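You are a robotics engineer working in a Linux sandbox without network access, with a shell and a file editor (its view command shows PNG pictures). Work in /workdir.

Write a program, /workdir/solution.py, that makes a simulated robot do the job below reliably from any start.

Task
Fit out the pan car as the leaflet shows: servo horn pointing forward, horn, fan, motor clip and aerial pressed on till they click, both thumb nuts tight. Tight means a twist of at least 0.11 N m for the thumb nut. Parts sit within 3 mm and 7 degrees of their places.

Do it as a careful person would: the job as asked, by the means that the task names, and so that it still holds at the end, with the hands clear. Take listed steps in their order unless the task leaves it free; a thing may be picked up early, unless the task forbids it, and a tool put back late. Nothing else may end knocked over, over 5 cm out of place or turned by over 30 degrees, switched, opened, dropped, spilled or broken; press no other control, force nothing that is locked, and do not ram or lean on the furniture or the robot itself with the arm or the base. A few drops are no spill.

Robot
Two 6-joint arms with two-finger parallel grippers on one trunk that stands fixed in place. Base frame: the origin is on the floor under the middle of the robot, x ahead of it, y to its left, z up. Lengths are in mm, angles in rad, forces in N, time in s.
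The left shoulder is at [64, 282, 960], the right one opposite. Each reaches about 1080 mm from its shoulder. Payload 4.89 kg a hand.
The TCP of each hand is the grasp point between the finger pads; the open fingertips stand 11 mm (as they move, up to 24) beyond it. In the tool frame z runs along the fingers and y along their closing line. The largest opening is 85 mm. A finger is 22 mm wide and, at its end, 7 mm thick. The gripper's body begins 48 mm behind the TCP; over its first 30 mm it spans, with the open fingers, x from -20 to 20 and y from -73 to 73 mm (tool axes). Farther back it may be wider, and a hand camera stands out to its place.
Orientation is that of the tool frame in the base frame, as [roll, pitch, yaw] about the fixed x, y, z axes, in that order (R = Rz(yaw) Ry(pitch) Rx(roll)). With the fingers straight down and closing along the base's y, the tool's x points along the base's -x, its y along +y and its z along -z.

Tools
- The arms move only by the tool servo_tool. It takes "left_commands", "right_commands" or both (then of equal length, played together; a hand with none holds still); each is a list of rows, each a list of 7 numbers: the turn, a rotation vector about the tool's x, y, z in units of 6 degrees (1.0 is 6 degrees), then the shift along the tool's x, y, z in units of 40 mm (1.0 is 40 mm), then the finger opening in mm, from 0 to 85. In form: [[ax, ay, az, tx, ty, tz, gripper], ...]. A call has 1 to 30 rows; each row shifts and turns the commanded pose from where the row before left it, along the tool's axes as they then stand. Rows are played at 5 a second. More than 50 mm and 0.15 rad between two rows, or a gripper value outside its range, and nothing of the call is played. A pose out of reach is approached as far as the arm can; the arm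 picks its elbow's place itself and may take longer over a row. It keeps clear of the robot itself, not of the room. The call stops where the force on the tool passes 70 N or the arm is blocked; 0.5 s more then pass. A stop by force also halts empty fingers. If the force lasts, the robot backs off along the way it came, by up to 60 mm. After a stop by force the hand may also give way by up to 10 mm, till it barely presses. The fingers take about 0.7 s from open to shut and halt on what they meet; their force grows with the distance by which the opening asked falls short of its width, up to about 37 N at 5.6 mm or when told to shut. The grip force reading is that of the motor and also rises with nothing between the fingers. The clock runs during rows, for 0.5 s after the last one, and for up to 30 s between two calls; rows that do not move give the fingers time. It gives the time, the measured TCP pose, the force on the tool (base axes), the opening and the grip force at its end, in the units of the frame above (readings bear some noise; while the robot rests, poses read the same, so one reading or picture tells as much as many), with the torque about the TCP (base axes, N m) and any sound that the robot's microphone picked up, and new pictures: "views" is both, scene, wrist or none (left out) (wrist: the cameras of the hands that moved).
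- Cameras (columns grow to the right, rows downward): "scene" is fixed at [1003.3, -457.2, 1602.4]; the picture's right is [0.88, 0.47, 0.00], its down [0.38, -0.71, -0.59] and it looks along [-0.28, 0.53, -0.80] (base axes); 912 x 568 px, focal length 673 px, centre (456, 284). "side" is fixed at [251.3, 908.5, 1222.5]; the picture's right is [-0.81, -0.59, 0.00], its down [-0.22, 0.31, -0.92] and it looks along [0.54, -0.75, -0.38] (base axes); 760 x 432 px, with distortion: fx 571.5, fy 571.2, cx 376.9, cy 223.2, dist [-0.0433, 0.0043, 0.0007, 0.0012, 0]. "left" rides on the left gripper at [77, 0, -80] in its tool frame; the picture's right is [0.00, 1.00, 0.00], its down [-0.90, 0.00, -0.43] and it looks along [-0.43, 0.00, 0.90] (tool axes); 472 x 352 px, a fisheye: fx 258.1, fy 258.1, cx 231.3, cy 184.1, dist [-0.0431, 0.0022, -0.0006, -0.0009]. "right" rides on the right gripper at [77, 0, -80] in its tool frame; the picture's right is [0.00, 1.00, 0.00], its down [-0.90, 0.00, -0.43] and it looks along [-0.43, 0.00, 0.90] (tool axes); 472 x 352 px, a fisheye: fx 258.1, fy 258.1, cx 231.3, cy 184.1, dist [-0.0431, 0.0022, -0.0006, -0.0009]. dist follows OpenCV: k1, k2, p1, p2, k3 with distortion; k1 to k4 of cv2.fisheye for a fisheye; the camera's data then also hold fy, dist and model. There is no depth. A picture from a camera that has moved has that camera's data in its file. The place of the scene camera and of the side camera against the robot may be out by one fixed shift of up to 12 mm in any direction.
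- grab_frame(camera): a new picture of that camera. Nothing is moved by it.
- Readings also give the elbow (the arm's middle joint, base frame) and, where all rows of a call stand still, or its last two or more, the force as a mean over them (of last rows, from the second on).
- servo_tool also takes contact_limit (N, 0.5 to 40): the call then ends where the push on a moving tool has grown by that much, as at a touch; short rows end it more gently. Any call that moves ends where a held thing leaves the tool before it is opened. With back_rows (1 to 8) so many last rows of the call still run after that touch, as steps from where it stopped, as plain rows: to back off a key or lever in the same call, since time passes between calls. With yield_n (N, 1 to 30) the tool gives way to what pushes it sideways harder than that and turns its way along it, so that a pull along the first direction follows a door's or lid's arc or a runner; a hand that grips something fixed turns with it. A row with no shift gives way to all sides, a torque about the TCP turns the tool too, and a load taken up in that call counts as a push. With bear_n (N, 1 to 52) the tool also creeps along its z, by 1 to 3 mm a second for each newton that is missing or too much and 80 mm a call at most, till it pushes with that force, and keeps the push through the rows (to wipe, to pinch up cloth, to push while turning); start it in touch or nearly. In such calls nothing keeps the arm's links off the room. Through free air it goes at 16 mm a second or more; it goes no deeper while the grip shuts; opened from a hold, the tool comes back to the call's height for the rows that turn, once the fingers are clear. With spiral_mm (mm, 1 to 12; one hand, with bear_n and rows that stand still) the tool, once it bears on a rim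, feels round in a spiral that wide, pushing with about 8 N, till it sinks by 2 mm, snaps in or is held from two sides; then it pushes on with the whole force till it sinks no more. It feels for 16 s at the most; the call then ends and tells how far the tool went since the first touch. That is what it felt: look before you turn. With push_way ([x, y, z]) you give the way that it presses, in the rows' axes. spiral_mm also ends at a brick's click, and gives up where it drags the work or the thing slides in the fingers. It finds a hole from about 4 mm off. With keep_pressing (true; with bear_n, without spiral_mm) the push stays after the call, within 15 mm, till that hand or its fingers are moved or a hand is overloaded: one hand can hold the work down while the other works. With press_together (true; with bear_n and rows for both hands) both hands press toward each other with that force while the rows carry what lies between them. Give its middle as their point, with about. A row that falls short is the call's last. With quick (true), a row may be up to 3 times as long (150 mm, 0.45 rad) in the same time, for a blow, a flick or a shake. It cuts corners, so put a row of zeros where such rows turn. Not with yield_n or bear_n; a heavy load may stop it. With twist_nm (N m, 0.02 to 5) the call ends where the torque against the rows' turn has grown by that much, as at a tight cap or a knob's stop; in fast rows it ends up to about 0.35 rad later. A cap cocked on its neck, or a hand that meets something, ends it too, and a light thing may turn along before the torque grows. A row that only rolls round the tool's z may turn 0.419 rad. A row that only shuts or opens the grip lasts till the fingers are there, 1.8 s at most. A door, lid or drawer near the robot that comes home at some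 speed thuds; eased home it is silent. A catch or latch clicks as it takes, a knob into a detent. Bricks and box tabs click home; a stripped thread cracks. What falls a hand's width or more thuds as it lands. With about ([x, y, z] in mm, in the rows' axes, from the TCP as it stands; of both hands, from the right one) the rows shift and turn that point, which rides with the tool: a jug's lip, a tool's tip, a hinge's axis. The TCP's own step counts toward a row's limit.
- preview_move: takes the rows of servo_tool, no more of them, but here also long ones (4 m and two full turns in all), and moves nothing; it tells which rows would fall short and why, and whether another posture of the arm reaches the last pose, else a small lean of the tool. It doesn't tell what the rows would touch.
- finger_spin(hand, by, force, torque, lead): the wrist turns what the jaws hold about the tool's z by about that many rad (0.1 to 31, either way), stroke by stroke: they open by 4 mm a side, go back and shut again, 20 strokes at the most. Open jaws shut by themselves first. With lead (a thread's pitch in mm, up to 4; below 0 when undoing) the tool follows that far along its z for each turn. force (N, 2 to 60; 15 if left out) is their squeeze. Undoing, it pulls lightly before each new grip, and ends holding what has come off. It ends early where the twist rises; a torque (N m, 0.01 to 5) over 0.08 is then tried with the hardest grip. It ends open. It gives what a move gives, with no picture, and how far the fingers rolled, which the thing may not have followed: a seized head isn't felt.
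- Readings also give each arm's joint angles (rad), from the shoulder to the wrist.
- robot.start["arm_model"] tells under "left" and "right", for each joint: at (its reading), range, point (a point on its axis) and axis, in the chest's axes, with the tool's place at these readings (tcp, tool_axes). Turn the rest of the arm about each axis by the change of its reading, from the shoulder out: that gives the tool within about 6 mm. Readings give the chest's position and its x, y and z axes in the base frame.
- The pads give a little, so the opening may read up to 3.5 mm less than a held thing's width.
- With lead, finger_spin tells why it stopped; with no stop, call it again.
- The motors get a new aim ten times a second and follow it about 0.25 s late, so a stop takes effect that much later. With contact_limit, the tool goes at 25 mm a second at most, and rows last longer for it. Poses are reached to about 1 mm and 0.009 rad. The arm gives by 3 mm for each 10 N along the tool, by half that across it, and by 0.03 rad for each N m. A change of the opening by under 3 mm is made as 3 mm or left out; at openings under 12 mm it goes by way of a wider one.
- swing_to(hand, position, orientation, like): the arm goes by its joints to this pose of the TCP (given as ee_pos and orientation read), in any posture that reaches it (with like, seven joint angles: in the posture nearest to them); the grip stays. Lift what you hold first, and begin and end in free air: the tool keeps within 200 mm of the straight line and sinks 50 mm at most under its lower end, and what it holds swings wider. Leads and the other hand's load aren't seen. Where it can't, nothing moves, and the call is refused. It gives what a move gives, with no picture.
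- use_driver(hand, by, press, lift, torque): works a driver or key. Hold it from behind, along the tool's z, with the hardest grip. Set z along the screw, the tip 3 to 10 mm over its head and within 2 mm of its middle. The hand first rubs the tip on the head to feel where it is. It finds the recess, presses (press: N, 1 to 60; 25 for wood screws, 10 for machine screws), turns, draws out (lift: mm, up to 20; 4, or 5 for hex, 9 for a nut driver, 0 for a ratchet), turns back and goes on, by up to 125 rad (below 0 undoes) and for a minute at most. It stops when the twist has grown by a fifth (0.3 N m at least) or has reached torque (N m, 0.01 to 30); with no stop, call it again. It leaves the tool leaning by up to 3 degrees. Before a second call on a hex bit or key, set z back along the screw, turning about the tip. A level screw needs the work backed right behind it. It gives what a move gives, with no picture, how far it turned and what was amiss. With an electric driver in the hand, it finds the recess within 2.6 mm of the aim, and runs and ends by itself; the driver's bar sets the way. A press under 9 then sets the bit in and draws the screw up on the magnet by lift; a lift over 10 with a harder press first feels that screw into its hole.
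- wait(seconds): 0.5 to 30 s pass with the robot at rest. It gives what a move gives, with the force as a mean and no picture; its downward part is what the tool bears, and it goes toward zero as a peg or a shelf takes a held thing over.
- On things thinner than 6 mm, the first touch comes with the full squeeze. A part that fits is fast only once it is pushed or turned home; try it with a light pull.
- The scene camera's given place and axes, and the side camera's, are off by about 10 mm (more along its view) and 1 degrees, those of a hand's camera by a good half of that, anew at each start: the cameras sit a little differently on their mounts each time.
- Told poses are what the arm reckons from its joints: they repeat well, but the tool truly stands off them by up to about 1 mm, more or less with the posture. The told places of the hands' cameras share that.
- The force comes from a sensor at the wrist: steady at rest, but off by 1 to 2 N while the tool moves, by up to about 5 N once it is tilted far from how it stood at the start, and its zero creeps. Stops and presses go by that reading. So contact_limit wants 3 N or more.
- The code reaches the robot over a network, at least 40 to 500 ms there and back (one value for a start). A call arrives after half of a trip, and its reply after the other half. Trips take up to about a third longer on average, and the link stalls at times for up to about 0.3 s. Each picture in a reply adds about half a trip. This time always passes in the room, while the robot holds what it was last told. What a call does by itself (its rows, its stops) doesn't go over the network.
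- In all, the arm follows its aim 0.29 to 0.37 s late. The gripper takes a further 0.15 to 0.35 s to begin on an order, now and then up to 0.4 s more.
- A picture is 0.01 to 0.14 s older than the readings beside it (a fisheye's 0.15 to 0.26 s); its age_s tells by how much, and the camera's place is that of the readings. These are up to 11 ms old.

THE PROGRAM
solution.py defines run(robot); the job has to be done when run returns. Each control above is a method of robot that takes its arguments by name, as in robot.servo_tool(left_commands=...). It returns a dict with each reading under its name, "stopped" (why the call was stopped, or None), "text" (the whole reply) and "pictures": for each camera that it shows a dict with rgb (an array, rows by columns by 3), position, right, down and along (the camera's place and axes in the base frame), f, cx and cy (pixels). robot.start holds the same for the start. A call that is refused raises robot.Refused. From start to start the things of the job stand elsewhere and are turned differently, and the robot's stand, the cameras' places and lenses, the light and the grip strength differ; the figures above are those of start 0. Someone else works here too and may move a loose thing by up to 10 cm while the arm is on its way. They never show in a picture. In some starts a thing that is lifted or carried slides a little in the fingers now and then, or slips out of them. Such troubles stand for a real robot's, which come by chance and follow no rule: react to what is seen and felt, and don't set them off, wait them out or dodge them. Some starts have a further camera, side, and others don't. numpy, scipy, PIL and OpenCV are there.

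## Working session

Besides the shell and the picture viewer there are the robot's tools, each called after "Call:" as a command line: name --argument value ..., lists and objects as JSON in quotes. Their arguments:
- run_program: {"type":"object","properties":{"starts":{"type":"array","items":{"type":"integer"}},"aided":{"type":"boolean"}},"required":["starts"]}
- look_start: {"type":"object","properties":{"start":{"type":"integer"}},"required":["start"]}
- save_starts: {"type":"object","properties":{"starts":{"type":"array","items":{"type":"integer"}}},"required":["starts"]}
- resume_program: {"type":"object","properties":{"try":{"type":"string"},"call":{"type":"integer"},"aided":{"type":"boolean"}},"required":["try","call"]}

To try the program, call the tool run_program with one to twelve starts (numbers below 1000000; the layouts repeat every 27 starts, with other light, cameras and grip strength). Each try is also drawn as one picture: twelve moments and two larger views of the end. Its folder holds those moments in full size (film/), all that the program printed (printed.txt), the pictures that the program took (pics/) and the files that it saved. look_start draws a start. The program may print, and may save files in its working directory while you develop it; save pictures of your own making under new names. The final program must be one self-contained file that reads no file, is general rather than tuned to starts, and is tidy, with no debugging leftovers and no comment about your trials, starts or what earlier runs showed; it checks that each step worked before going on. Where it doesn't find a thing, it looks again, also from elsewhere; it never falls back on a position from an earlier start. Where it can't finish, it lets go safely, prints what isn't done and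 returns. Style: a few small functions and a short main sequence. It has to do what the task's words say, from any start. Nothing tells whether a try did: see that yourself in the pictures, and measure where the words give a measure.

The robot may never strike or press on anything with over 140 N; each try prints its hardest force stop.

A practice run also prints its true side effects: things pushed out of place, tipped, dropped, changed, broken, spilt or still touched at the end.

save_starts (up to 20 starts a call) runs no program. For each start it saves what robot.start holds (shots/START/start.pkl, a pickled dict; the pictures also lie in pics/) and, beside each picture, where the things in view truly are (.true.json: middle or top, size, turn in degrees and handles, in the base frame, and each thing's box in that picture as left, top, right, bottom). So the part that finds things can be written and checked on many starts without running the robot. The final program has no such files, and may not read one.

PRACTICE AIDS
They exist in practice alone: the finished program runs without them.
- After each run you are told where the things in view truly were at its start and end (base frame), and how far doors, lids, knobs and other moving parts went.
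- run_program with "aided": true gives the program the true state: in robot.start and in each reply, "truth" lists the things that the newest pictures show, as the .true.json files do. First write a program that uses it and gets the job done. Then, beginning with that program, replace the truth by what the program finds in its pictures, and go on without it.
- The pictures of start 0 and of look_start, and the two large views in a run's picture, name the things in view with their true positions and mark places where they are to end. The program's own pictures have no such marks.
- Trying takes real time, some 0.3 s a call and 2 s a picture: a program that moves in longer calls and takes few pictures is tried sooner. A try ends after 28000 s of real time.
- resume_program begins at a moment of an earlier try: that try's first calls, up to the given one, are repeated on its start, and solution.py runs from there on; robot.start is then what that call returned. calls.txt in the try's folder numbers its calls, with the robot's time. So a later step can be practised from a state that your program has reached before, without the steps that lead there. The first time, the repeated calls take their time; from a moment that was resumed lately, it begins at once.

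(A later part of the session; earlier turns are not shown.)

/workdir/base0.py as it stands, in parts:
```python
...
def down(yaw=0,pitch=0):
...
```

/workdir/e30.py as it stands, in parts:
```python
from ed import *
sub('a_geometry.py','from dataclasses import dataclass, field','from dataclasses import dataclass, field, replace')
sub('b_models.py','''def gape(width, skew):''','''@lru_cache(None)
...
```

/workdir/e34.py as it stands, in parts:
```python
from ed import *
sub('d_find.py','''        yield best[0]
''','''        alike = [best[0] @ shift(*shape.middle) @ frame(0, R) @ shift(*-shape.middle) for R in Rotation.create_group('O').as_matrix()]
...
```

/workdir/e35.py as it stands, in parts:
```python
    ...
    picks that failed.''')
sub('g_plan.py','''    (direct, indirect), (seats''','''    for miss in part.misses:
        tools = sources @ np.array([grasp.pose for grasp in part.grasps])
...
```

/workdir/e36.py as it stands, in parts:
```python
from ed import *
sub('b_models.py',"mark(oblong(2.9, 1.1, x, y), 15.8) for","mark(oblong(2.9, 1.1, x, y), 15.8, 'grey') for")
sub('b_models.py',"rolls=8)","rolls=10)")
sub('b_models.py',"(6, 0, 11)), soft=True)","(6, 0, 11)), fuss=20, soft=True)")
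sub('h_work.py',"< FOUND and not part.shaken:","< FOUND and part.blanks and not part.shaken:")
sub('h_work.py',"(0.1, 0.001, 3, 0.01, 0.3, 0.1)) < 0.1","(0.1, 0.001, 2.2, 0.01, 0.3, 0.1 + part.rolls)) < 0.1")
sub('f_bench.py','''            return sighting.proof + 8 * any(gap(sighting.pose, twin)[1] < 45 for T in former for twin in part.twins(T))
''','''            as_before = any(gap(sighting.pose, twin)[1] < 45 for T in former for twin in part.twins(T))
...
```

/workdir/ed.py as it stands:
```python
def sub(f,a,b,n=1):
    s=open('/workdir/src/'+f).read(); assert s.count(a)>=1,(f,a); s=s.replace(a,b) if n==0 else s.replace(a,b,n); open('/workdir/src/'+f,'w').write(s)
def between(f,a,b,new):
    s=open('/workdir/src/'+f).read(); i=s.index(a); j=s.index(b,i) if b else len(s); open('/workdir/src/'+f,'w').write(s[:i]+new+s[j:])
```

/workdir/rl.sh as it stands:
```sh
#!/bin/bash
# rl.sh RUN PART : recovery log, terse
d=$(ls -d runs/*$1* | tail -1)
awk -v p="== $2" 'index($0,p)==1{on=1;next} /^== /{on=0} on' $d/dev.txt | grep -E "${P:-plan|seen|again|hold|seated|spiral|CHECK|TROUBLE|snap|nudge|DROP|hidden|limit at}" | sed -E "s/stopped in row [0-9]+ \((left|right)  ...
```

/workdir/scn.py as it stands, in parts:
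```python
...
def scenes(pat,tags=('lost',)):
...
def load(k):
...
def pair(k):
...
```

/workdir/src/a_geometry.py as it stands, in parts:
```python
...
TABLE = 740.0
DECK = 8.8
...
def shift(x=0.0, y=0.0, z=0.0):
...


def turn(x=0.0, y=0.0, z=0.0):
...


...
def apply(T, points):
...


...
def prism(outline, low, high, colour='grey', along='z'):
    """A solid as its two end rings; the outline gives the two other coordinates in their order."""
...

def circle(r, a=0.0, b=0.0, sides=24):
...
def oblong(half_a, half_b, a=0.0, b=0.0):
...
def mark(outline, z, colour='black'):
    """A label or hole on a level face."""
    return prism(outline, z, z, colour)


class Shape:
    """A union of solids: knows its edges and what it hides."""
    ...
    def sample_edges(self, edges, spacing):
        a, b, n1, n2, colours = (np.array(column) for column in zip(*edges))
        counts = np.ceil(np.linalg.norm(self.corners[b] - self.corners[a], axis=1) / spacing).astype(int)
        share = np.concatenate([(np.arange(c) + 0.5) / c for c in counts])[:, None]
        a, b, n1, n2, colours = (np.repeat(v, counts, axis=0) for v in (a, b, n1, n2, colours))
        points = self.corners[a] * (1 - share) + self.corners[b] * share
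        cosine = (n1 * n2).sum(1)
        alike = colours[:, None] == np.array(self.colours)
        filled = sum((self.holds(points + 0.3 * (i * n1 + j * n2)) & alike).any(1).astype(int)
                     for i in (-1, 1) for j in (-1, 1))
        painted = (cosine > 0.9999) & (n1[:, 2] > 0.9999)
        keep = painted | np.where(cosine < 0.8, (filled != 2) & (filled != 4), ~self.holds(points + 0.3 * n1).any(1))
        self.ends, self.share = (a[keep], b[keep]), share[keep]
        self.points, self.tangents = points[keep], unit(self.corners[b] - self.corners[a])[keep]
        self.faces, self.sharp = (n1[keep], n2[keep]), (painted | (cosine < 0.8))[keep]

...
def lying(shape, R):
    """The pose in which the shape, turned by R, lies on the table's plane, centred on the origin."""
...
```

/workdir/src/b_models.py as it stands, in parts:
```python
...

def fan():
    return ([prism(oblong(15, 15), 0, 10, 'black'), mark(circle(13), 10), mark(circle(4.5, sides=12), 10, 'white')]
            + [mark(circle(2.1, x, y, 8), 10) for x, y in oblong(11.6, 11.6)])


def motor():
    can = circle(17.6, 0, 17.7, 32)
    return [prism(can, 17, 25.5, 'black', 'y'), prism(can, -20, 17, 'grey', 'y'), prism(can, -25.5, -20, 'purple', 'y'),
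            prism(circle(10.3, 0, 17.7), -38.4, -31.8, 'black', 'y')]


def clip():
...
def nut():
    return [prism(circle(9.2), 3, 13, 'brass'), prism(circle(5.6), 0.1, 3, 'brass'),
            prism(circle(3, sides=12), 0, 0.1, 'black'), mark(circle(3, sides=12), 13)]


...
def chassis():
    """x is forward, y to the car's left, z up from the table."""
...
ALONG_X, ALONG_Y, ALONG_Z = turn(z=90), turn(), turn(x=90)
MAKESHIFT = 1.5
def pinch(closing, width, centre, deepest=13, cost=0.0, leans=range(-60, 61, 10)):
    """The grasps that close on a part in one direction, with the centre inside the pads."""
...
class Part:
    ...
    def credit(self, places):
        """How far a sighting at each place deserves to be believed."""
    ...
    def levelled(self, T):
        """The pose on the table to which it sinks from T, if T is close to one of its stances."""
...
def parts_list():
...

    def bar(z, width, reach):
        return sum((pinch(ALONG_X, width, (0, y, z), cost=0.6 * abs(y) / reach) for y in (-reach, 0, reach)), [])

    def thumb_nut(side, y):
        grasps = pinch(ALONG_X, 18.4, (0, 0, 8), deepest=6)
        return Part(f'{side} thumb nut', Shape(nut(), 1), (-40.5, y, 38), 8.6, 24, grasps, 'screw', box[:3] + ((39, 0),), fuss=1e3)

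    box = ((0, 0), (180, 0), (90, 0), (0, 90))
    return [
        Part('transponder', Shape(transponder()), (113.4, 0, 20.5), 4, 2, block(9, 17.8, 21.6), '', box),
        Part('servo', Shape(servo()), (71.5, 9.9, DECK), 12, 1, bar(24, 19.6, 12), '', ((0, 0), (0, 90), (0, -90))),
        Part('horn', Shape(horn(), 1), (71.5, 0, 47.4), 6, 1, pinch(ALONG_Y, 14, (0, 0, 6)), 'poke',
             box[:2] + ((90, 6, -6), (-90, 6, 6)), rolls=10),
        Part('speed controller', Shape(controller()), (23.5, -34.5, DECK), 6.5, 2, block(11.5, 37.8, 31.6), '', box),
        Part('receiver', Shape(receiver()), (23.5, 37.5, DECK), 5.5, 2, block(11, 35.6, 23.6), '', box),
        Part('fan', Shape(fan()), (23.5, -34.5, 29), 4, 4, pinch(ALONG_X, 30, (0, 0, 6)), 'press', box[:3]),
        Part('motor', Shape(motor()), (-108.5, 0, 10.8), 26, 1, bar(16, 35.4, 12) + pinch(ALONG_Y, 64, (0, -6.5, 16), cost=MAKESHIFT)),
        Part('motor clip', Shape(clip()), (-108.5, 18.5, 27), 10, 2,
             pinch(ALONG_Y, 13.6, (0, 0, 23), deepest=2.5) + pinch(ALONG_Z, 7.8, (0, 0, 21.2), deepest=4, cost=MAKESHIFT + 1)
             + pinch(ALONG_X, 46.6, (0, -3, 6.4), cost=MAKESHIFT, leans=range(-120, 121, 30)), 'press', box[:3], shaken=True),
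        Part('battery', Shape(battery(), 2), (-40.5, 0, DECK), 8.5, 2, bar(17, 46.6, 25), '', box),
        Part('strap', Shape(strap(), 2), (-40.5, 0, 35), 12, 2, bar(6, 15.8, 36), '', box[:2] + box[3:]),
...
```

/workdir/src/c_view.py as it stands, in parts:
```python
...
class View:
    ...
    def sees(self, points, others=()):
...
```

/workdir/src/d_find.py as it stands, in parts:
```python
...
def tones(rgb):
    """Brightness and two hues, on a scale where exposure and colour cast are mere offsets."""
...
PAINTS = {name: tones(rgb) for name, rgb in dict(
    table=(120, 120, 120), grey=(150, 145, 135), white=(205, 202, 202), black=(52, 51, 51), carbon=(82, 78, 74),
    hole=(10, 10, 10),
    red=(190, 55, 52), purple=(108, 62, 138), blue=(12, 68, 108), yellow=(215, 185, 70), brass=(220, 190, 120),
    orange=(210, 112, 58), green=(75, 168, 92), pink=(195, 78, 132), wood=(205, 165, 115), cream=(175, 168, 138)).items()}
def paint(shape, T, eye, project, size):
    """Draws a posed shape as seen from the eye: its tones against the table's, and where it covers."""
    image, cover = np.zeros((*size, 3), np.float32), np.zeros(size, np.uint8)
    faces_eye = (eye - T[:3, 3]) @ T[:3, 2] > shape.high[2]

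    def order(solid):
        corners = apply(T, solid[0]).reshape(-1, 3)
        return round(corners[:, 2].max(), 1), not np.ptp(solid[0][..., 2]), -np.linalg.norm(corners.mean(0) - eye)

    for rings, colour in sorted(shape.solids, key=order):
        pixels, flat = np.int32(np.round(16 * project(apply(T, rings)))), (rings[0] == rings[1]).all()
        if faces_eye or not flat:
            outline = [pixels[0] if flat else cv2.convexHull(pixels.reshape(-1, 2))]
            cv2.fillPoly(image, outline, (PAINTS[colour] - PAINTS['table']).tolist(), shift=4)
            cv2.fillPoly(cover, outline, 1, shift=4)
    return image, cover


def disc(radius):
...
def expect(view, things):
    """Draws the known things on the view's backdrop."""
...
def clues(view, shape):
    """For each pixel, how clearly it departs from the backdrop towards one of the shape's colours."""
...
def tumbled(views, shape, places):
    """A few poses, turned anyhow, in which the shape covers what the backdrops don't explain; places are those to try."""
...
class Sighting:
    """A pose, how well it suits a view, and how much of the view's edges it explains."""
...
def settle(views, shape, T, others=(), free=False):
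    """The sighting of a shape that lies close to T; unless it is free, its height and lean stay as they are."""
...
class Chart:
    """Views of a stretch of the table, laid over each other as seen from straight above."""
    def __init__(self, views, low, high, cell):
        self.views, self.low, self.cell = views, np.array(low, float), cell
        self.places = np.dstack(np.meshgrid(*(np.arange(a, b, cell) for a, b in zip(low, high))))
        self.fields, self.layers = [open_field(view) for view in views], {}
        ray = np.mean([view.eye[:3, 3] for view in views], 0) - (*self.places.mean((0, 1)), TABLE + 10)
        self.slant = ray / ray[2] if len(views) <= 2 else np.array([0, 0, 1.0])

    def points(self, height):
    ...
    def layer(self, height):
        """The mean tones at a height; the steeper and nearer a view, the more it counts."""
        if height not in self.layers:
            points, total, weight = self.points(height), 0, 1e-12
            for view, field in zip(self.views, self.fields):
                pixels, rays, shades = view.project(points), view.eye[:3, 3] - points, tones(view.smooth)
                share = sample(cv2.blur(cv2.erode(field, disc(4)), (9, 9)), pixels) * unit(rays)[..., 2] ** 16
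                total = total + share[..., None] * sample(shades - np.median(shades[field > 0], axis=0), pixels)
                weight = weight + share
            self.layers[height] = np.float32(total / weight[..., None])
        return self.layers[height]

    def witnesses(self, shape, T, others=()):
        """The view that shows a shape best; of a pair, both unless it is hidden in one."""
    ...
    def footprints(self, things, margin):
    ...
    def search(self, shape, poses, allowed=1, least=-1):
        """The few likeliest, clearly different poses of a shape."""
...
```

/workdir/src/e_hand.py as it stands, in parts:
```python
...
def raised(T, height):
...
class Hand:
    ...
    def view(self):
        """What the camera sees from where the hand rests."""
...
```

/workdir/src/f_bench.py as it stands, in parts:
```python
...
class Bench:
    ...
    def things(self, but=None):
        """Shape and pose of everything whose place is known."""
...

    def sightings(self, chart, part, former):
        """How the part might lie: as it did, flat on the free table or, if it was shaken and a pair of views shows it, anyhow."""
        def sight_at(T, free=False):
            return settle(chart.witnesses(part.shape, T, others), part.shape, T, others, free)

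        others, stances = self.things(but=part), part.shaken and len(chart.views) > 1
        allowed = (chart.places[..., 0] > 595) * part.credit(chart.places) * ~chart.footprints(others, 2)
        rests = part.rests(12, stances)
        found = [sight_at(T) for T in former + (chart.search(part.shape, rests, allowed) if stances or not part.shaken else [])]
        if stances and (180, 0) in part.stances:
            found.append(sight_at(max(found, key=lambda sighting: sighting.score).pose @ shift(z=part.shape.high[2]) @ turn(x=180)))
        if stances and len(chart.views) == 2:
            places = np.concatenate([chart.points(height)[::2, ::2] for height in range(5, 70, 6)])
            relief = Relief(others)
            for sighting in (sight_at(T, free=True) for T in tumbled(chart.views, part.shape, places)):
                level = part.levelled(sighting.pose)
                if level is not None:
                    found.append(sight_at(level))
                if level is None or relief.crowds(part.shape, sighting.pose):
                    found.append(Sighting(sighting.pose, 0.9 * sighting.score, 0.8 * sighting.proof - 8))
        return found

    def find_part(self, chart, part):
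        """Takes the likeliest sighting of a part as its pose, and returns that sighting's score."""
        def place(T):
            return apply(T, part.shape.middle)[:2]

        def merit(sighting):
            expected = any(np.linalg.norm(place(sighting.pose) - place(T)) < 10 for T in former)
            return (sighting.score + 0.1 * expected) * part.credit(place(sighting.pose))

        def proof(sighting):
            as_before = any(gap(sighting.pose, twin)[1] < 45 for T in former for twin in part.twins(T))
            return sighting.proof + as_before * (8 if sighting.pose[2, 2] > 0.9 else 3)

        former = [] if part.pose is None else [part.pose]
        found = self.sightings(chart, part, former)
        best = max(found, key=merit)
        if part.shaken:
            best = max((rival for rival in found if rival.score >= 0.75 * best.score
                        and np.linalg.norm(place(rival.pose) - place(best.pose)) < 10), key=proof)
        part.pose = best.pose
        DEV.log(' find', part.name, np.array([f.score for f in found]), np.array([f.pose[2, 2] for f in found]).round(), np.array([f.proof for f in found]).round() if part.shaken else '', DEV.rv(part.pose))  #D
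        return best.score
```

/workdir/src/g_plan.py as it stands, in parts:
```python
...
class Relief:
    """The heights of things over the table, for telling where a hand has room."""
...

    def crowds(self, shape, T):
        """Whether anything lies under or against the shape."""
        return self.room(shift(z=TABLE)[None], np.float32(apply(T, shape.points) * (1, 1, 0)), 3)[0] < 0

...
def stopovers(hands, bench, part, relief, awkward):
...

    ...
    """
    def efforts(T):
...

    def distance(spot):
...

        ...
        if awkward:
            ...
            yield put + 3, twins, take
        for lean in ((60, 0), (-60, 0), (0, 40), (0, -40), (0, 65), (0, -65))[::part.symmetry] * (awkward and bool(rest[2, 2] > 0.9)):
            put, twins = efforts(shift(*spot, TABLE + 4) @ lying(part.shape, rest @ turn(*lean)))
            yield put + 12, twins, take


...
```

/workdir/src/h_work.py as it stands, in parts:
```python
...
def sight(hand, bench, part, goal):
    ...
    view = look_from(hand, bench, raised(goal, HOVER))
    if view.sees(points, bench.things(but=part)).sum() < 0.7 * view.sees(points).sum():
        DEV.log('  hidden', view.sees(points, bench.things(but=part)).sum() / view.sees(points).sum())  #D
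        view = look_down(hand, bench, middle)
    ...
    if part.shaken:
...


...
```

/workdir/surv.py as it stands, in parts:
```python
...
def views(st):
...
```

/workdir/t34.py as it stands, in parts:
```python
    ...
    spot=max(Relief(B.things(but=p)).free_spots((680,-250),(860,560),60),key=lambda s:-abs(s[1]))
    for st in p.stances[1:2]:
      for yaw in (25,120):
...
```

View /workdir/v/a.png

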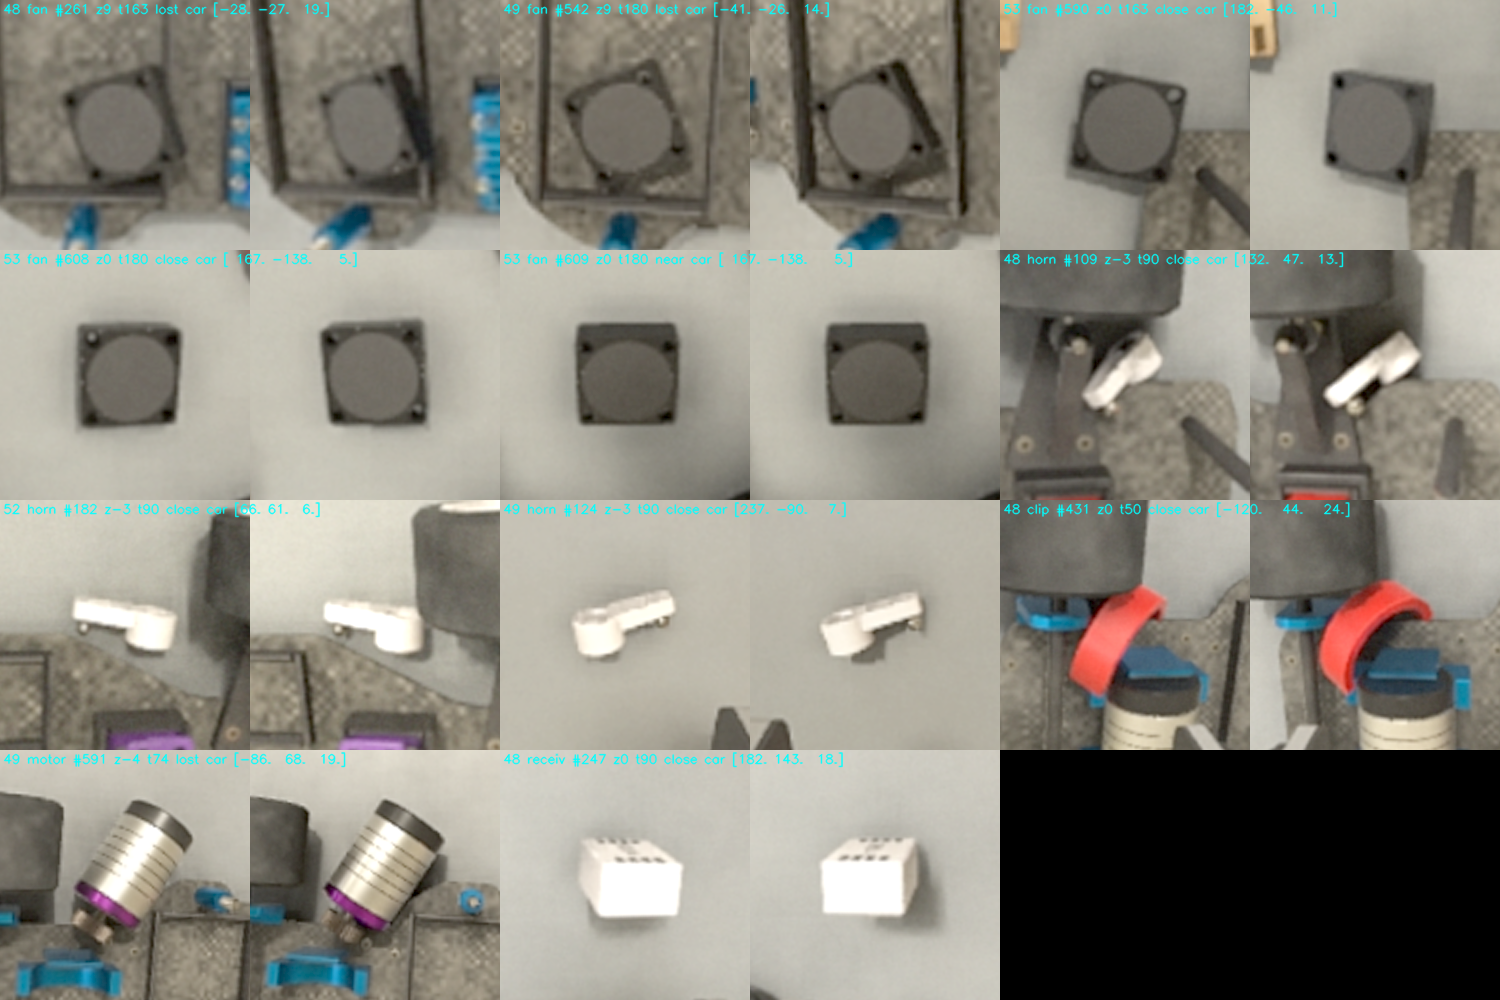

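```bash
cd /workdir; export OMP_NUM_THREADS=1; python3 - <<'EOF'
import re,cv2,pickle,numpy as np
def ims(st,part,tags,n):
    d=f'runs/034_start{st}';L=open(d+'/dev.txt').read().split('\n== ')
    sec=[s for s in L if s.startswith(part+'\n')][0];sec=sec[sec.index('DROP'):];c=[int(x) for x in re.findall(r'    #(\d+) ',sec)]
    V=[k for k in pickle.load(open(d+'/views.pkl','rb'))];out=[];i=0;call=0
    for k in V:
        call=k.get('call',call)
        if 'poses' in k:
            if k['tag'] in tags and c[0]<=call<=c[-1]:out.append(i)
            i+=1
    return [cv2.resize(cv2.imread(f'{d}/o{out[j]:03d}.png'),(250,250)) for j in n]
R=ims(48,'fan',['again'],[0,1])+ims(49,'fan',['again'],[0,1])+ims(49,'motor',['again'],[0,1,2,3])+ims(53,'foam bumper',['again','seen'],[0,1,2,3,4,5,6,7])+ims(48,'receiver',['again','seen'],[-3,-2])
cv2.imwrite('v/a.png',np.vstack([np.hstack(R[i:i+6]) for i in range(0,18,6)]))
EOF
W=150 P="plan|find rec|seen|again|TROUBLE" ./rl.sh 034_start48 receiver | sed -n '5,22p'; W=150 ./rl.sh 034_start53 foam | sed -n '4,18p'
```

```text
 find [0.0 0.1 0.1 0.0 0.1 0.0 0.2 0.6 0.6 0.4 0.1 0.1 0 ] [1 0 0 0 0 0 0 -1 -1 1 0 0 0.] [-8 -21 -34 -19 -24 -24 -16 30 30 16 -9 -9 -8.] [868.8 319.2
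 again 0.6 tr [-0.2 0 1.5] tilt 122/120 150
 find [0.6 0.1 0.2 0.2 0.2 0.1 0.4 0.4 0.4 0.5 0.4 0.4 0 ] [-1 1 -1 -1 1 -1 1 1 1 -1 0 0 -0.] [31 -13 -2 -6 -12 -12 15 7 7 19 5 5 -8.] [868.7 319.1 76
 again 0.6 tr [-0.3 0.1 1.5] tilt 122/120 75
 plan CROWDED AWK 7.5 left tilts 15.8 15.0 w 24.0 c [-3 0 0.] to [707 298 758.] 90
 find [0.5] [-1.] [32.] [868.5 320.9 764.5 -89.6 -93.6 -53.77]
 seen 0.5 [0.9 -0.1 1.5 0.3 0.0 -0.18] tr [-1.3 0.3 1.9] tilt 122/120
 find [0.5 0.5 0.5 0.2 0.2 0.2 0.5 0.5 0.5 0.5 0 0 0.0 0 ] [0 0 0 0 0 -1 0 0 0 0 1 1 1 1.] [53 37 53 -8 -11 -11 53 37 37 53 -8 -8 -1 -8.] [708.7 297.8
 again 0.5 tr [-0.1 0.1 -0.2] tilt 90/90 75
 plan 3.0 left tilts 50.0 40.0 w 23.6 c [0 0 11] to [699 298 740.] 0
 find [0.] [-0.] [0.] [708.7 297.8 757.8 -127.2 0.1 127.22]
 seen 0.0 [0 0 0 0 0 0.] tr [-0.2 0.1 0 ] tilt 90/90
 TROUBLE it is not where it was
 find [0.5 0.5 0.5 0.3 0.2 0.2 0.5 0.5 0.5 0.5 0.2 0.2 0 ] [0 0 0 0 0 1 0 0 0 0 0 0 1.] [49 40 49 0 -7 -24 48 40 40 48 0 -4 -8.] [708.7 298.5 757.8 12
 again 0.5 tr [-0.1 -0.4 -0.2] tilt 90/90 150
 find [0.5 0.5 0.5 0.2 0.2 0.2 0.5 0.5 0.5 0.5 0.0 0.0 0.0 0 ] [0 0 0 0 0 -1 0 0 0 0 0 0 1 1.] [56 41 57 -2 -11 -11 57 57 57 41 -10 -10 -34 -8.] [708.
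 again 0.5 tr [-0.1 0.3 -0.2] tilt 90/90 75
 plan 3.0 left tilts 50.0 40.0 w 23.6 c [0 0 11] to [699 299 740.] 0
 DROP bumper 11 30
 TROUBLE bumper it slipped from the fingers
 again 0.3 tr [-25.7 215.2 -30.5] tilt 90/132 150
 again 0.3 tr [-21.3 202.3 -42.3] tilt 90/85 75
 again 0.4 tr [-31.5 202.2 -44.1] tilt 90/64 150
 again 0.4 tr [-28.9 201.3 -37.2] tilt 90/90 75
 plan bumper CROWDED AWK 18.2 left tilts 10.5 30.0 w 18.0 c [6 46 9.] to [724 189 801.] 60
 hidden 0.56
 seen 0.3 [3.0 -0.6 -7.3 -0.4 -2.1 0.02] tr [-68.5 186 -20.2] tilt 90/90
 TROUBLE bumper the fingers met something
 again 0.4 tr [-28.2 202.8 -37 ] tilt 90/90 150
 again 0.3 tr [-28.5 203.6 -37.1] tilt 90/90 75
 plan bumper CROWDED AWK 18.9 left tilts 19.4 41.4 w 18.0 c [4 49 9.] to [724 189 801.] 60
 hidden 0.4
 seen 0.3 [1.2 -0.1 6.3 -0.1 -0.9 0.01] tr [-15.3 210 -39.3] tilt 90/90
```

View /workdir/v/a.png

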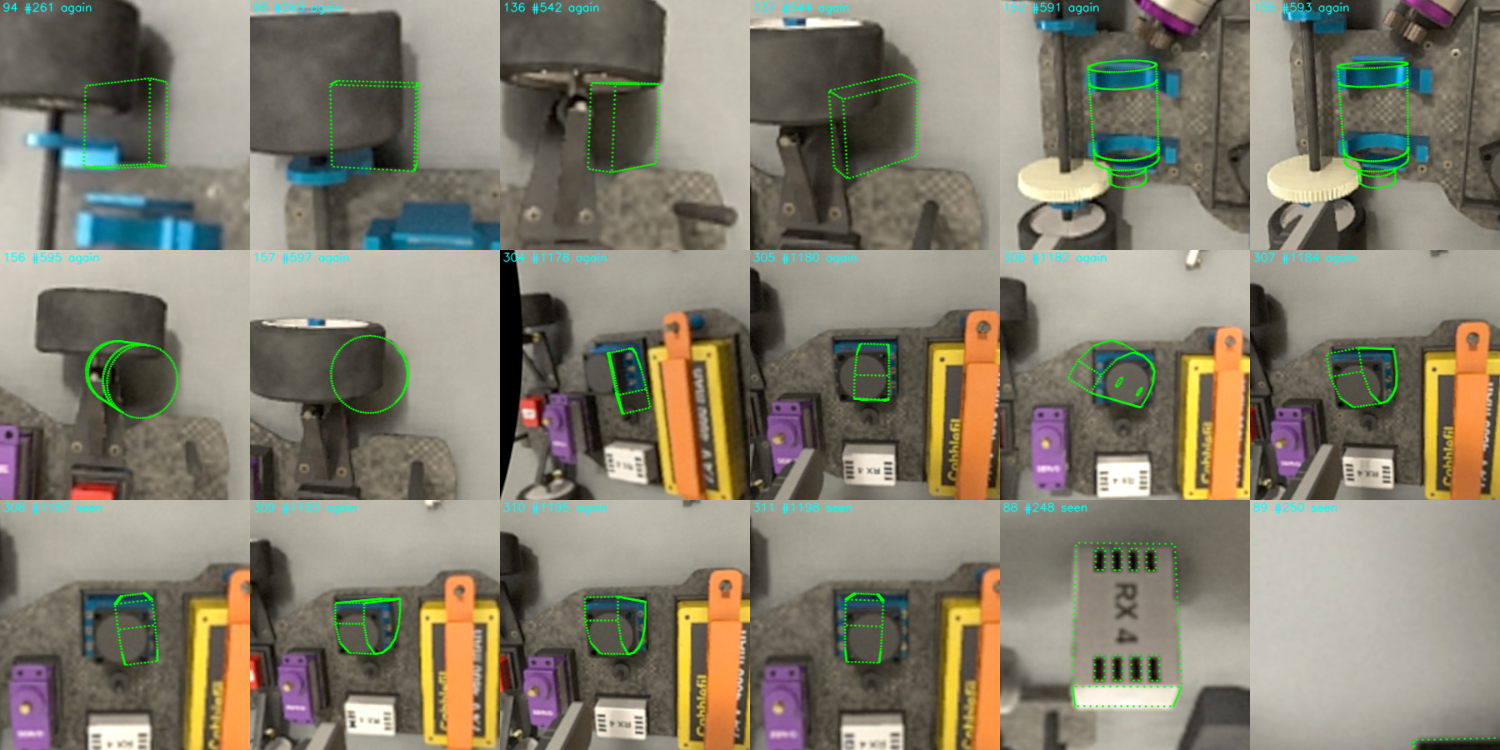

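```bash
cd /workdir; export OMP_NUM_THREADS=1; cat > t40.py <<'EOF'
from scn import *
S=scenes(sys.argv[1],('lost','close','near'));ims=[]
for a in sys.argv[2:]:
    st,name,tg,*i=a.split(':');ks=[k for k in S if k['run'].endswith('start'+st) and name in k['name'] and k['truth'] and k['tag']==tg]
    k=ks[int(i[0]) if i else -1]
    B,p,vs=pair(k);c=np.array(k['truth']['centre'],float);p.blanks=[];R=150 if tg=='lost' else 75
    for v in vs:expect(v,B.things(but=p))
    ch=Chart(vs,k['place']-R,k['place']+R,0.8+R/190);F=B.sightings(ch,p,[p.pose]);print(a,k['truth']['yaw'],k['truth'].get('tilt'))
    for f in F:print('   off %4.0f tilt %3.0f s %.2f proof %4.0f'%(np.linalg.norm(apply(f.pose,p.shape.middle)-c),np.degrees(np.arccos(np.clip(f.pose[2,2],-1,1))),f.score,f.proof),end=';')
    print()
    v=vs[0];cl=clues(v,p.shape);im=cv2.applyColorMap(np.uint8(np.clip(128+cl*850,0,255)),cv2.COLORMAP_JET)
    bd=np.clip(np.exp((v.backdrop+PAINTS['table'])@np.linalg.inv(np.array([[0.25,0.25,0.25],[0.9,-0.9,0],[0.45,0.45,-0.9]])).T)-25,0,255).astype(np.uint8)[...,::-1]
    ims.append(np.hstack([v.rgb[...,::-1],bd,im]))
cv2.imwrite('v/a.png',np.vstack(ims))
EOF
python3 t40.py 034 49:motor:lost:0 49:fan:lost:0 48:fan:lost:0
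```

```text
49:motor:lost:0 -128.0 74
   off   79 tilt   0 s 0.22 proof  -10;   off  221 tilt   0 s 0.06 proof  -39;   off  144 tilt   0 s 0.21 proof  -40;   off  191 tilt   0 s 0.04 proof  -60;   off  129 tilt   0 s 0.24 proof  -14;   off  210 tilt   0 s 0.07 proof  -51;   off   71 tilt  83 s 0.34 proof    1;   off   71 tilt  97 s 0.34 proof    1;   off   71 tilt  87 s 0.34 proof    1;   off  273 tilt 105 s 0.09 proof  -40;   off  273 tilt  75 s 0.09 proof  -40;   off  218 tilt   0 s 0.14 proof  -25;   off  222 tilt  18 s 0.28 proof  -10;
49:fan:lost:0 23.0 180
   off   66 tilt   0 s 0.00 proof    0;   off  165 tilt 180 s 0.09 proof   -4;   off  191 tilt 180 s 0.00 proof    0;   off  190 tilt 180 s 0.00 proof    0;   off  122 tilt 180 s 0.35 proof   13;   off  122 tilt 180 s 0.35 proof   13;   off  122 tilt   0 s 0.24 proof   -6;   off  197 tilt  58 s 0.29 proof   -3;   off  197 tilt  58 s 0.29 proof   -3;   off  195 tilt 128 s 0.41 proof    4;   off  119 tilt  47 s 0.22 proof  -16;   off  119 tilt  47 s 0.22 proof  -16;   off  102 tilt  68 s 0.27 proof   -3;
48:fan:lost:0 -70.0 163
   off   54 tilt   0 s 0.00 proof    0;   off  178 tilt 180 s 0.00 proof    0;   off  177 tilt 180 s 0.00 proof    0;   off  154 tilt 180 s 0.15 proof   -1;   off  156 tilt 180 s 0.15 proof    1;   off  133 tilt 180 s 0.37 proof   18;   off  133 tilt   0 s 0.28 proof    3;   off  134 tilt  60 s 0.28 proof   -6;   off  134 tilt  60 s 0.28 proof   -6;   off  134 tilt  60 s 0.28 proof   -6;   off  200 tilt  95 s 0.17 proof  -32;   off  200 tilt  95 s 0.17 proof  -32;   off  151 tilt  90 s 0.33 proof   -3;   off  159 tilt  85 s 0.37 proof   -5;
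```

View /workdir/v/a.png

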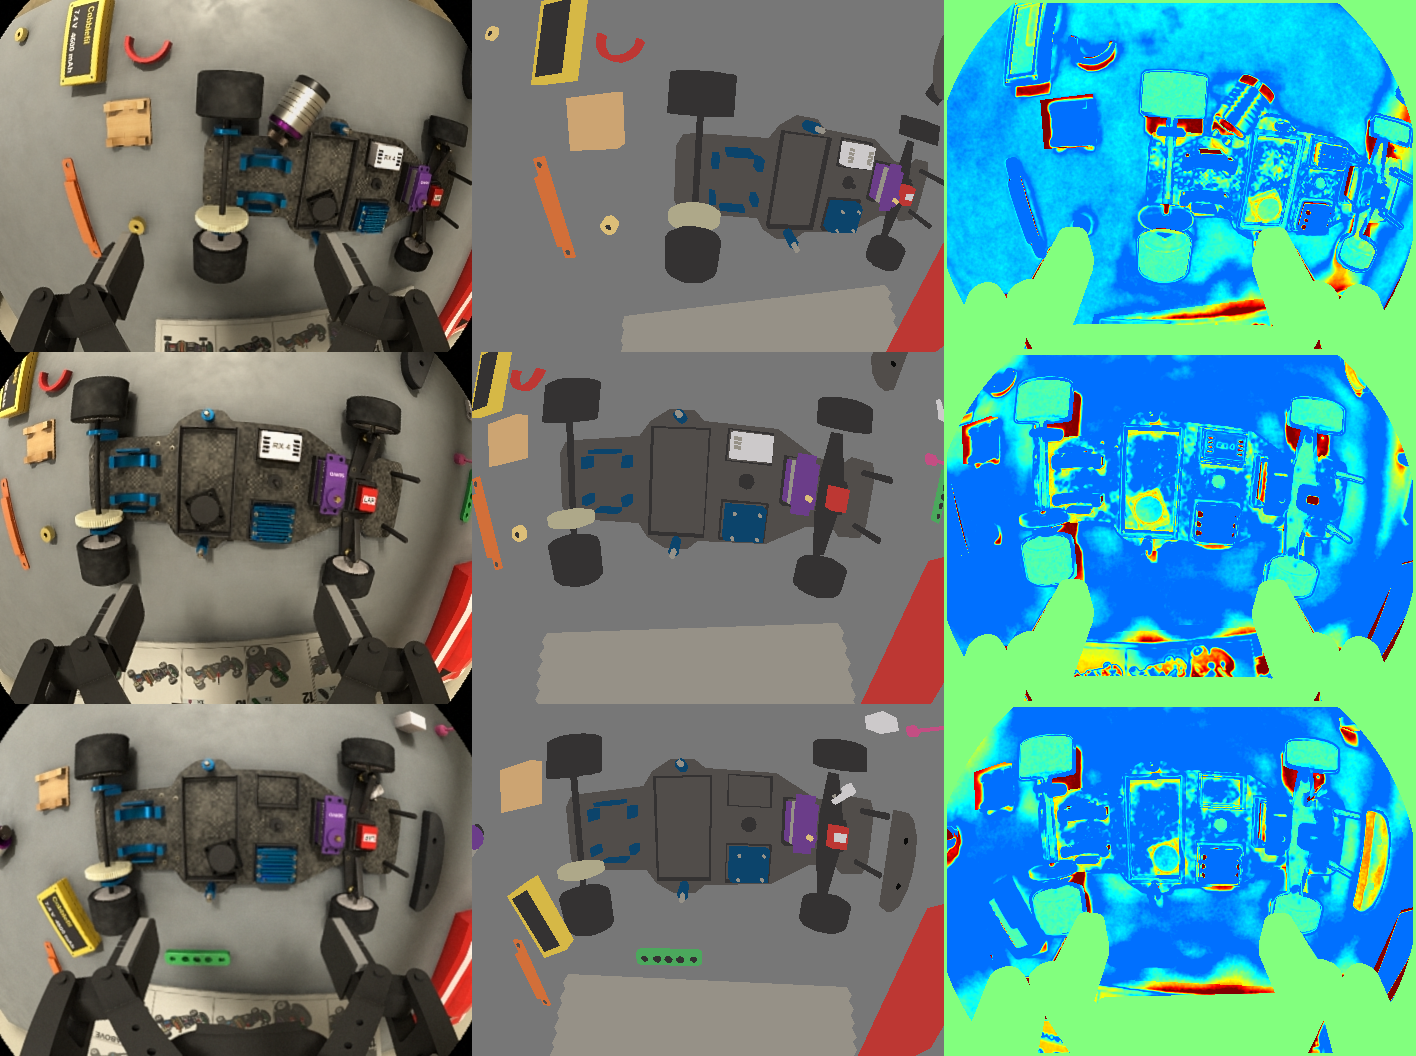

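```bash
cd /workdir; export OMP_NUM_THREADS=1; cat > e37.py <<'EOF'
from ed import *
between('b_models.py','def fan():','def motor():','''def fan():
    face = [(circle(13), 'black')] + [(circle(2.1, x, y, 8), 'black') for x, y in oblong(11.6, 11.6)]
    return ([prism(oblong(15, 15), 0, 10, 'black'), mark(circle(4.5, sides=12), 10.1, 'white')]
            + [mark(outline, z, colour) for outline, colour in face for z in (0, 10)])


''')
sub('b_models.py',"""    face = [(circle(13), 'black')] + [(circle(2.1, x, y, 8), 'black') for x, y in oblong(11.6, 11.6)]
""","""    face = [circle(13)] + [circle(2.1, x, y, 8) for x, y in oblong(11.6, 11.6)]
""")
sub('b_models.py',"[mark(outline, z, colour) for outline, colour in face for z in (0, 10)])","[mark(outline, z) for outline in face for z in (0, 10)])")
sub('b_models.py',"prism(circle(3, sides=12), 0, 0.1, 'black'), mark(circle(3, sides=12), 13)]","mark(circle(3, sides=12), 0), mark(circle(3, sides=12), 13)]")
sub('b_models.py',"prism(circle(5.6), 0.1, 3, 'brass')","prism(circle(5.6), 0, 3, 'brass')")
sub('a_geometry.py','''"""A label or hole on a level face."""''','''"""A label or hole on a level face; at height 0 it faces down."""''')
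sub('a_geometry.py',"np.array([0, 0, 1.0])","np.array([0, 0, 1.0 if rings[0, 0, 2] else -1.0])")
sub('a_geometry.py',"(n1[:, 2] > 0.9999)","(abs(n1[:, 2]) > 0.9999)")
sub('d_find.py','''    faces_eye = (eye - T[:3, 3]) @ T[:3, 2] > shape.high[2]
''','''    eye_height = (eye - T[:3, 3]) @ T[:3, 2]
''')
sub('d_find.py','''        if faces_eye or not flat:
''','''        if not flat or (eye_height > shape.high[2] if rings[0, 0, 2] else eye_height < 0):
''')
sub('d_find.py',"view.eye[:3, 3] - points, tones(view.smooth)\n","view.eye[:3, 3] - points, tones(view.smooth) - view.backdrop\n")
between('f_bench.py','    def sightings','    def find_part','''    def sightings(self, chart, part, former):
        """How the part might lie: as it did, flat on the free table or, if it was shaken and a pair of views shows it, anyhow."""
        def sight_at(T, free=False):
            return settle(chart.witnesses(part.shape, T, others), part.shape, T, others, free)

        others, stances = self.things(but=part), part.shaken and len(chart.views) > 1
        allowed, taken = (chart.places[..., 0] > 595) * part.credit(chart.places), chart.footprints(others, 2)
        rests = part.rests(12, stances)
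        found = [sight_at(T) for T in former + (chart.search(part.shape, rests, allowed * ~taken) if stances or not part.shaken else [])]
        if stances and (180, 0) in part.stances:
            found.append(sight_at(max(found, key=lambda sighting: sighting.score).pose @ shift(z=part.shape.high[2]) @ turn(x=180)))
        if stances and len(chart.views) == 2:
            places = np.concatenate([chart.points(height)[::2, ::2] for height in range(5, 70, 6)])
            relief = Relief(others)
            aboard = [raised(T, relief.floor(apply(T, part.shape.points))) for T in chart.search(part.shape, rests, allowed * taken, 0.2)]
            for sighting in (sight_at(T, free=True) for T in aboard + list(tumbled(chart.views, part.shape, places))):
                level = part.levelled(sighting.pose)
                if level is not None:
                    found.append(sight_at(level))
                if level is None or relief.crowds(part.shape, sighting.pose):
                    found.append(Sighting(sighting.pose, 0.9 * sighting.score, 0.8 * sighting.proof - 8))
        return found

''')
sub('g_plan.py','''    def crowds(self''','''    def floor(self, points):
        """The usual height of what is under the points."""
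        columns, rows = np.int32(points[:, :2] - self.CORNER).T
        return np.median(self.heights[rows, columns])

    def crowds(self''')
sub('h_work.py',"< 0.7 * view.sees(points).sum():","< max(0.7 * view.sees(points).sum(), 0.3 * len(points)):")
sub('h_work.py',"/ view.sees(points).sum())  #D","/ len(points))  #D")
sub('b_models.py',"""pinch(ALONG_Y, 14, (0, 0, 6)), 'poke',
             box[:2]""","""pinch(ALONG_Y, 14, (0, 0, 6))
             + pinch(ALONG_X, 31, (8.5, 0, 2.2), deepest=4, cost=MAKESHIFT, leans=range(-135, 136, 15)), 'poke',
             box[:2]""")
EOF
python3 e37.py; ./build.sh m1.py; python3 t40.py 034 49:motor:lost:0 49:fan:lost:0 48:fan:lost:0 53:fan:close:1; sed -i 's/p.stances\[1:2\]/p.stances[1:3]/' t34.py; python3 t34.py horn
```

```text
49:motor:lost:0 -128.0 74
   off   79 tilt   0 s 0.22 proof  -10;   off  138 tilt   0 s 0.32 proof   -2;   off  215 tilt   0 s 0.15 proof  -38;   off  223 tilt   0 s 0.18 proof  -37;   off    2 tilt   0 s 0.57 proof  175;   off  173 tilt   0 s 0.15 proof  -45;   off  144 tilt   0 s 0.26 proof   -1;   off  149 tilt   4 s 0.02 proof  -10;   off  152 tilt   0 s 0.26 proof   -3;   off  149 tilt   9 s 0.07 proof  -30;   off  225 tilt   0 s 0.15 proof  -28;   off  219 tilt   1 s 0.12 proof  -26;   off  131 tilt   0 s 0.26 proof   -1;   off  142 tilt   2 s 0.15 proof  -20;   off   67 tilt   0 s 0.25 proof  -18;   off   68 tilt   6 s 0.24 proof  -13;   off   71 tilt  83 s 0.34 proof    1;   off   71 tilt  97 s 0.34 proof    1;   off   71 tilt  87 s 0.34 proof    1;   off  273 tilt 105 s 0.09 proof  -40;   off  273 tilt  75 s 0.09 proof  -40;   off  218 tilt   0 s 0.14 proof  -25;   off  222 tilt  18 s 0.28 proof  -10;
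49:fan:lost:0 23.0 180
   off   66 tilt   0 s 0.00 proof    0;   off   89 tilt  90 s 0.32 proof   25;   off   88 tilt  90 s 0.27 proof   -6;   off  183 tilt  90 s 0.32 proof   -2;   off  191 tilt 180 s 0.35 proof    0;   off  183 tilt  90 s 0.32 proof   -2;   off  191 tilt   0 s 0.27 proof   -4;   off   96 tilt  90 s 0.18 proof  -11;   off  112 tilt  90 s 0.00 proof   -8;   off   97 tilt  90 s 0.17 proof  -11;   off  112 tilt  90 s 0.00 proof   -8;   off  207 tilt  90 s 0.15 proof  -12;   off  203 tilt 106 s 0.24 proof   10;   off  206 tilt  90 s 0.14 proof  -15;   off  203 tilt  74 s 0.23 proof   11;   off  108 tilt 180 s 0.18 proof  -15;   off  108 tilt 160 s 0.21 proof  -14;   off  197 tilt 123 s 0.33 proof    6;   off  197 tilt 123 s 0.33 proof    6;   off  198 tilt  60 s 0.24 proof   -7;   off  124 tilt  48 s 0.27 proof  -13;   off  124 tilt  48 s 0.27 proof  -13;   off   99 tilt  69 s 0.33 proof   34;
48:fan:lost:0 -70.0 163
   off   54 tilt   0 s 0.00 proof    0;   off  127 tilt  90 s 0.31 proof   44;   off  127 tilt  90 s 0.31 proof   42;   off  128 tilt 180 s 0.22 proof   -1;   off  128 tilt 180 s 0.22 proof   -1;   off  100 tilt  90 s 0.22 proof  -13;   off  127 tilt  90 s 0.31 proof   45;   off  119 tilt 180 s 0.25 proof   -6;   off  118 tilt 171 s 0.17 proof  -18;   off  119 tilt 180 s 0.24 proof   -7;   off  116 tilt 174 s 0.17 proof  -13;   off  128 tilt 180 s 0.22 proof   -2;   off  128 tilt 178 s 0.24 proof   -6;   off  128 tilt 180 s 0.22 proof   -1;   off  129 tilt 168 s 0.25 proof   -5;   off  120 tilt   0 s 0.18 proof   -6;   off  119 tilt   8 s 0.21 proof  -14;   off  134 tilt 130 s 0.27 proof   -9;   off  134 tilt 130 s 0.27 proof   -9;   off  134 tilt 130 s 0.27 proof   -9;   off  203 tilt  92 s 0.15 proof  -36;   off  203 tilt  92 s 0.15 proof  -36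;   off  151 tilt  90 s 0.33 proof   -4;   off  154 tilt 114 s 0.34 proof   10;
53:fan:close:1 -178.0 180
   off    1 tilt   0 s 0.44 proof   29;   off    1 tilt 180 s 0.51 proof   33;   off    1 tilt 180 s 0.51 proof   34;   off    1 tilt   0 s 0.44 proof   30;   off    1 tilt   0 s 0.44 proof   29;   off    1 tilt   0 s 0.44 proof   29;   off   99 tilt  90 s 0.00 proof    0;   off  101 tilt  90 s 0.00 proof   -8;   off   99 tilt  90 s 0.00 proof    0;   off  101 tilt  90 s 0.00 proof   -8;   off   93 tilt  90 s 0.00 proof    0;   off   93 tilt  90 s 0.00 proof   -8;   off   93 tilt  90 s 0.00 proof    0;   off   93 tilt  90 s 0.00 proof   -8;   off   60 tilt  90 s 0.16 proof  -13;   off   60 tilt  89 s 0.15 proof  -15;   off    1 tilt 180 s 0.51 proof   33;   off    1 tilt 180 s 0.51 proof   33;   off    1 tilt   0 s 0.44 proof   29;   off  116 tilt  51 s 0.11 proof  -38;   off  116 tilt  51 s 0.11 proof  -38;   off   70 tilt  75 s 0.12 proof  -13;
(180, 0)
  plan horn  AWK 24.941101322906533 left tilts 45.000000000000014 45.000000000000014 w 31 c [8. 0. 2.] to [838. 540. 749.] 180
  plan horn  AWK 20.23021831226897 left tilts 59.999999999999986 55.000000000000014 w 10.0 c [20.  0. -3.] to [713. 250. 750.] 65
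  plan horn   0.2917347031045973 left tilts 0.0 0.004470343322334854 w 14 c [0 0 6] to [852. 272. 787.] 0
(180, 0)
  plan horn  AWK 20.269171193767615 left tilts 59.999999999999986 55.000000000000014 w 10.0 c [20.  0. -3.] to [713. 250. 750.] 65
  plan horn   0.2917347031045973 left tilts 0.0 0.004470343322334854 w 14 c [0 0 6] to [852. 272. 787.] 0
(90, 6, -6)
  plan horn  AWK 17.061014768530317 left tilts 7.363593649214045 33.2259422032876 w 10.0 c [8. 3. 5.] to [706. 254. 750.] 60
  plan horn   0.29422728341710946 left tilts 0.0 0.004470343322334854 w 14 c [0 0 6] to [852. 272. 787.] 0
(90, 6, -6)
  plan horn  AWK 17.144599480971017 left tilts 7.363593649214045 33.2259422032876 w 10.0 c [8. 3. 5.] to [846. 545. 750.] 60
  plan horn   0.3073192292784258 left tilts 0.0 0.004470343322334854 w 14 c [0 0 6] to [852. 272. 787.] 0
```

```bash
cd /workdir; export OMP_NUM_THREADS=1; cat > e38.py <<'EOF'
from ed import *
sub('b_models.py',"""
             + pinch(ALONG_X, 31, (8.5, 0, 2.2), deepest=4, cost=MAKESHIFT, leans=range(-135, 136, 15)), 'poke',
             box[:2]""",""" + by_its_ends, 'poke',
             box[:2]""")
sub('b_models.py',"""    box = ((0, 0), (180, 0), (90, 0), (0, 90))
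""","""    box = ((0, 0), (180, 0), (90, 0), (0, 90))
    by_its_ends = sum((pinch(ALONG_X, 31, (8.5, y, 3), 2.5, MAKESHIFT, range(-135, 136, 15)) for y in (-2.3, 2.3)), [])
""")
sub('g_plan.py',"((60, 0), (-60, 0), (0, 40), (0, -40), (0, 65), (0, -65))","((45, 0), (-45, 0), (0, 45), (0, -45), (0, 65), (0, -65))")
sub('g_plan.py',"efforts(shift(*spot, TABLE + 4) @ lying(","efforts(shift(*spot, TABLE + 8) @ lying(")
between('g_plan.py','    def floor','    def crowds','')
sub('f_bench.py','''            aboard = [raised(T, relief.floor(apply(T, part.shape.points))) for T in chart.search(part.shape, rests, allowed * taken, 0.2)]
''','''            plate = ~cv2.dilate(np.uint8(~chart.footprints([(Shape(self.chassis.solids[:2], 0), self.car)], 0)), disc(5)).astype(bool)
            aboard = [raised(T, DECK) for T in chart.search(part.shape, rests, allowed * plate, 0.2)]
''')
sub('f_bench.py','''        allowed, taken = (chart.places[..., 0] > 595) * part.credit(chart.places), chart.footprints(others, 2)
''','''        allowed, taken = (chart.places[..., 0] > 595) * part.credit(chart.places), chart.footprints(others, 2)
''')
EOF
python3 e38.py; ./build.sh m1.py; python3 t40.py 034 49:fan:lost:0 48:fan:lost:0 49:fan:lost:3 48:fan:lost:3 | tr ';' '\n' | grep -E "fan|off +[0-9] |s 0.[3-9]";  python3 t34.py horn | tail -6
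```

```text
49:fan:lost:0 23.0 180
   off   89 tilt  90 s 0.32 proof   25
   off  183 tilt  90 s 0.32 proof   -2
   off  191 tilt 180 s 0.35 proof    0
   off  183 tilt  90 s 0.32 proof   -2
   off  197 tilt 123 s 0.33 proof    6
   off  197 tilt 123 s 0.33 proof    6
   off   99 tilt  69 s 0.33 proof   34
48:fan:lost:0 -70.0 163
   off  127 tilt  90 s 0.31 proof   44
   off  127 tilt  90 s 0.31 proof   42
   off  127 tilt  90 s 0.31 proof   45
   off   12 tilt  90 s 0.38 proof   29
   off   11 tilt  90 s 0.34 proof   15
   off   12 tilt  90 s 0.38 proof   33
   off   11 tilt  90 s 0.34 proof   18
   off  151 tilt  90 s 0.33 proof   -4
   off  154 tilt 114 s 0.34 proof   10
49:fan:lost:3 23.0 180
   off  194 tilt 135 s 0.35 proof   -5
   off  188 tilt  90 s 0.30 proof   -5
   off  292 tilt  90 s 0.31 proof    6
   off  292 tilt  90 s 0.32 proof    7
   off  194 tilt  45 s 0.32 proof  -10
   off  126 tilt  90 s 0.38 proof   11
   off  126 tilt  90 s 0.37 proof   12
   off  288 tilt  71 s 0.30 proof   -8
48:fan:lost:3 -70.0 163
   off  134 tilt 180 s 0.33 proof   -2
   off  135 tilt   0 s 0.32 proof    4
   off   14 tilt  58 s 0.38 proof   16
   off   15 tilt 122 s 0.42 proof   19
   off  122 tilt  57 s 0.30 proof   11
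(90, 6, -6)
  plan horn  AWK 15.86270650345551 left tilts 31.01033673665282 14.999999999999996 w 31 c [8. 2. 3.] to [711. 242. 753.] 45
  plan horn   0.37471280326325007 left tilts 0.0 0.004470343322334854 w 14 c [0 0 6] to [852. 272. 787.] 0
(90, 6, -6)
  plan horn  AWK 15.793954765344985 left tilts 16.92270530380011 29.999999999999993 w 31 c [8. 2. 3.] to [711. 242. 753.] 45
  plan horn   0.37471280326325007 left tilts 0.0 0.004470343322334854 w 14 c [0 0 6] to [852. 272. 787.] 0
```

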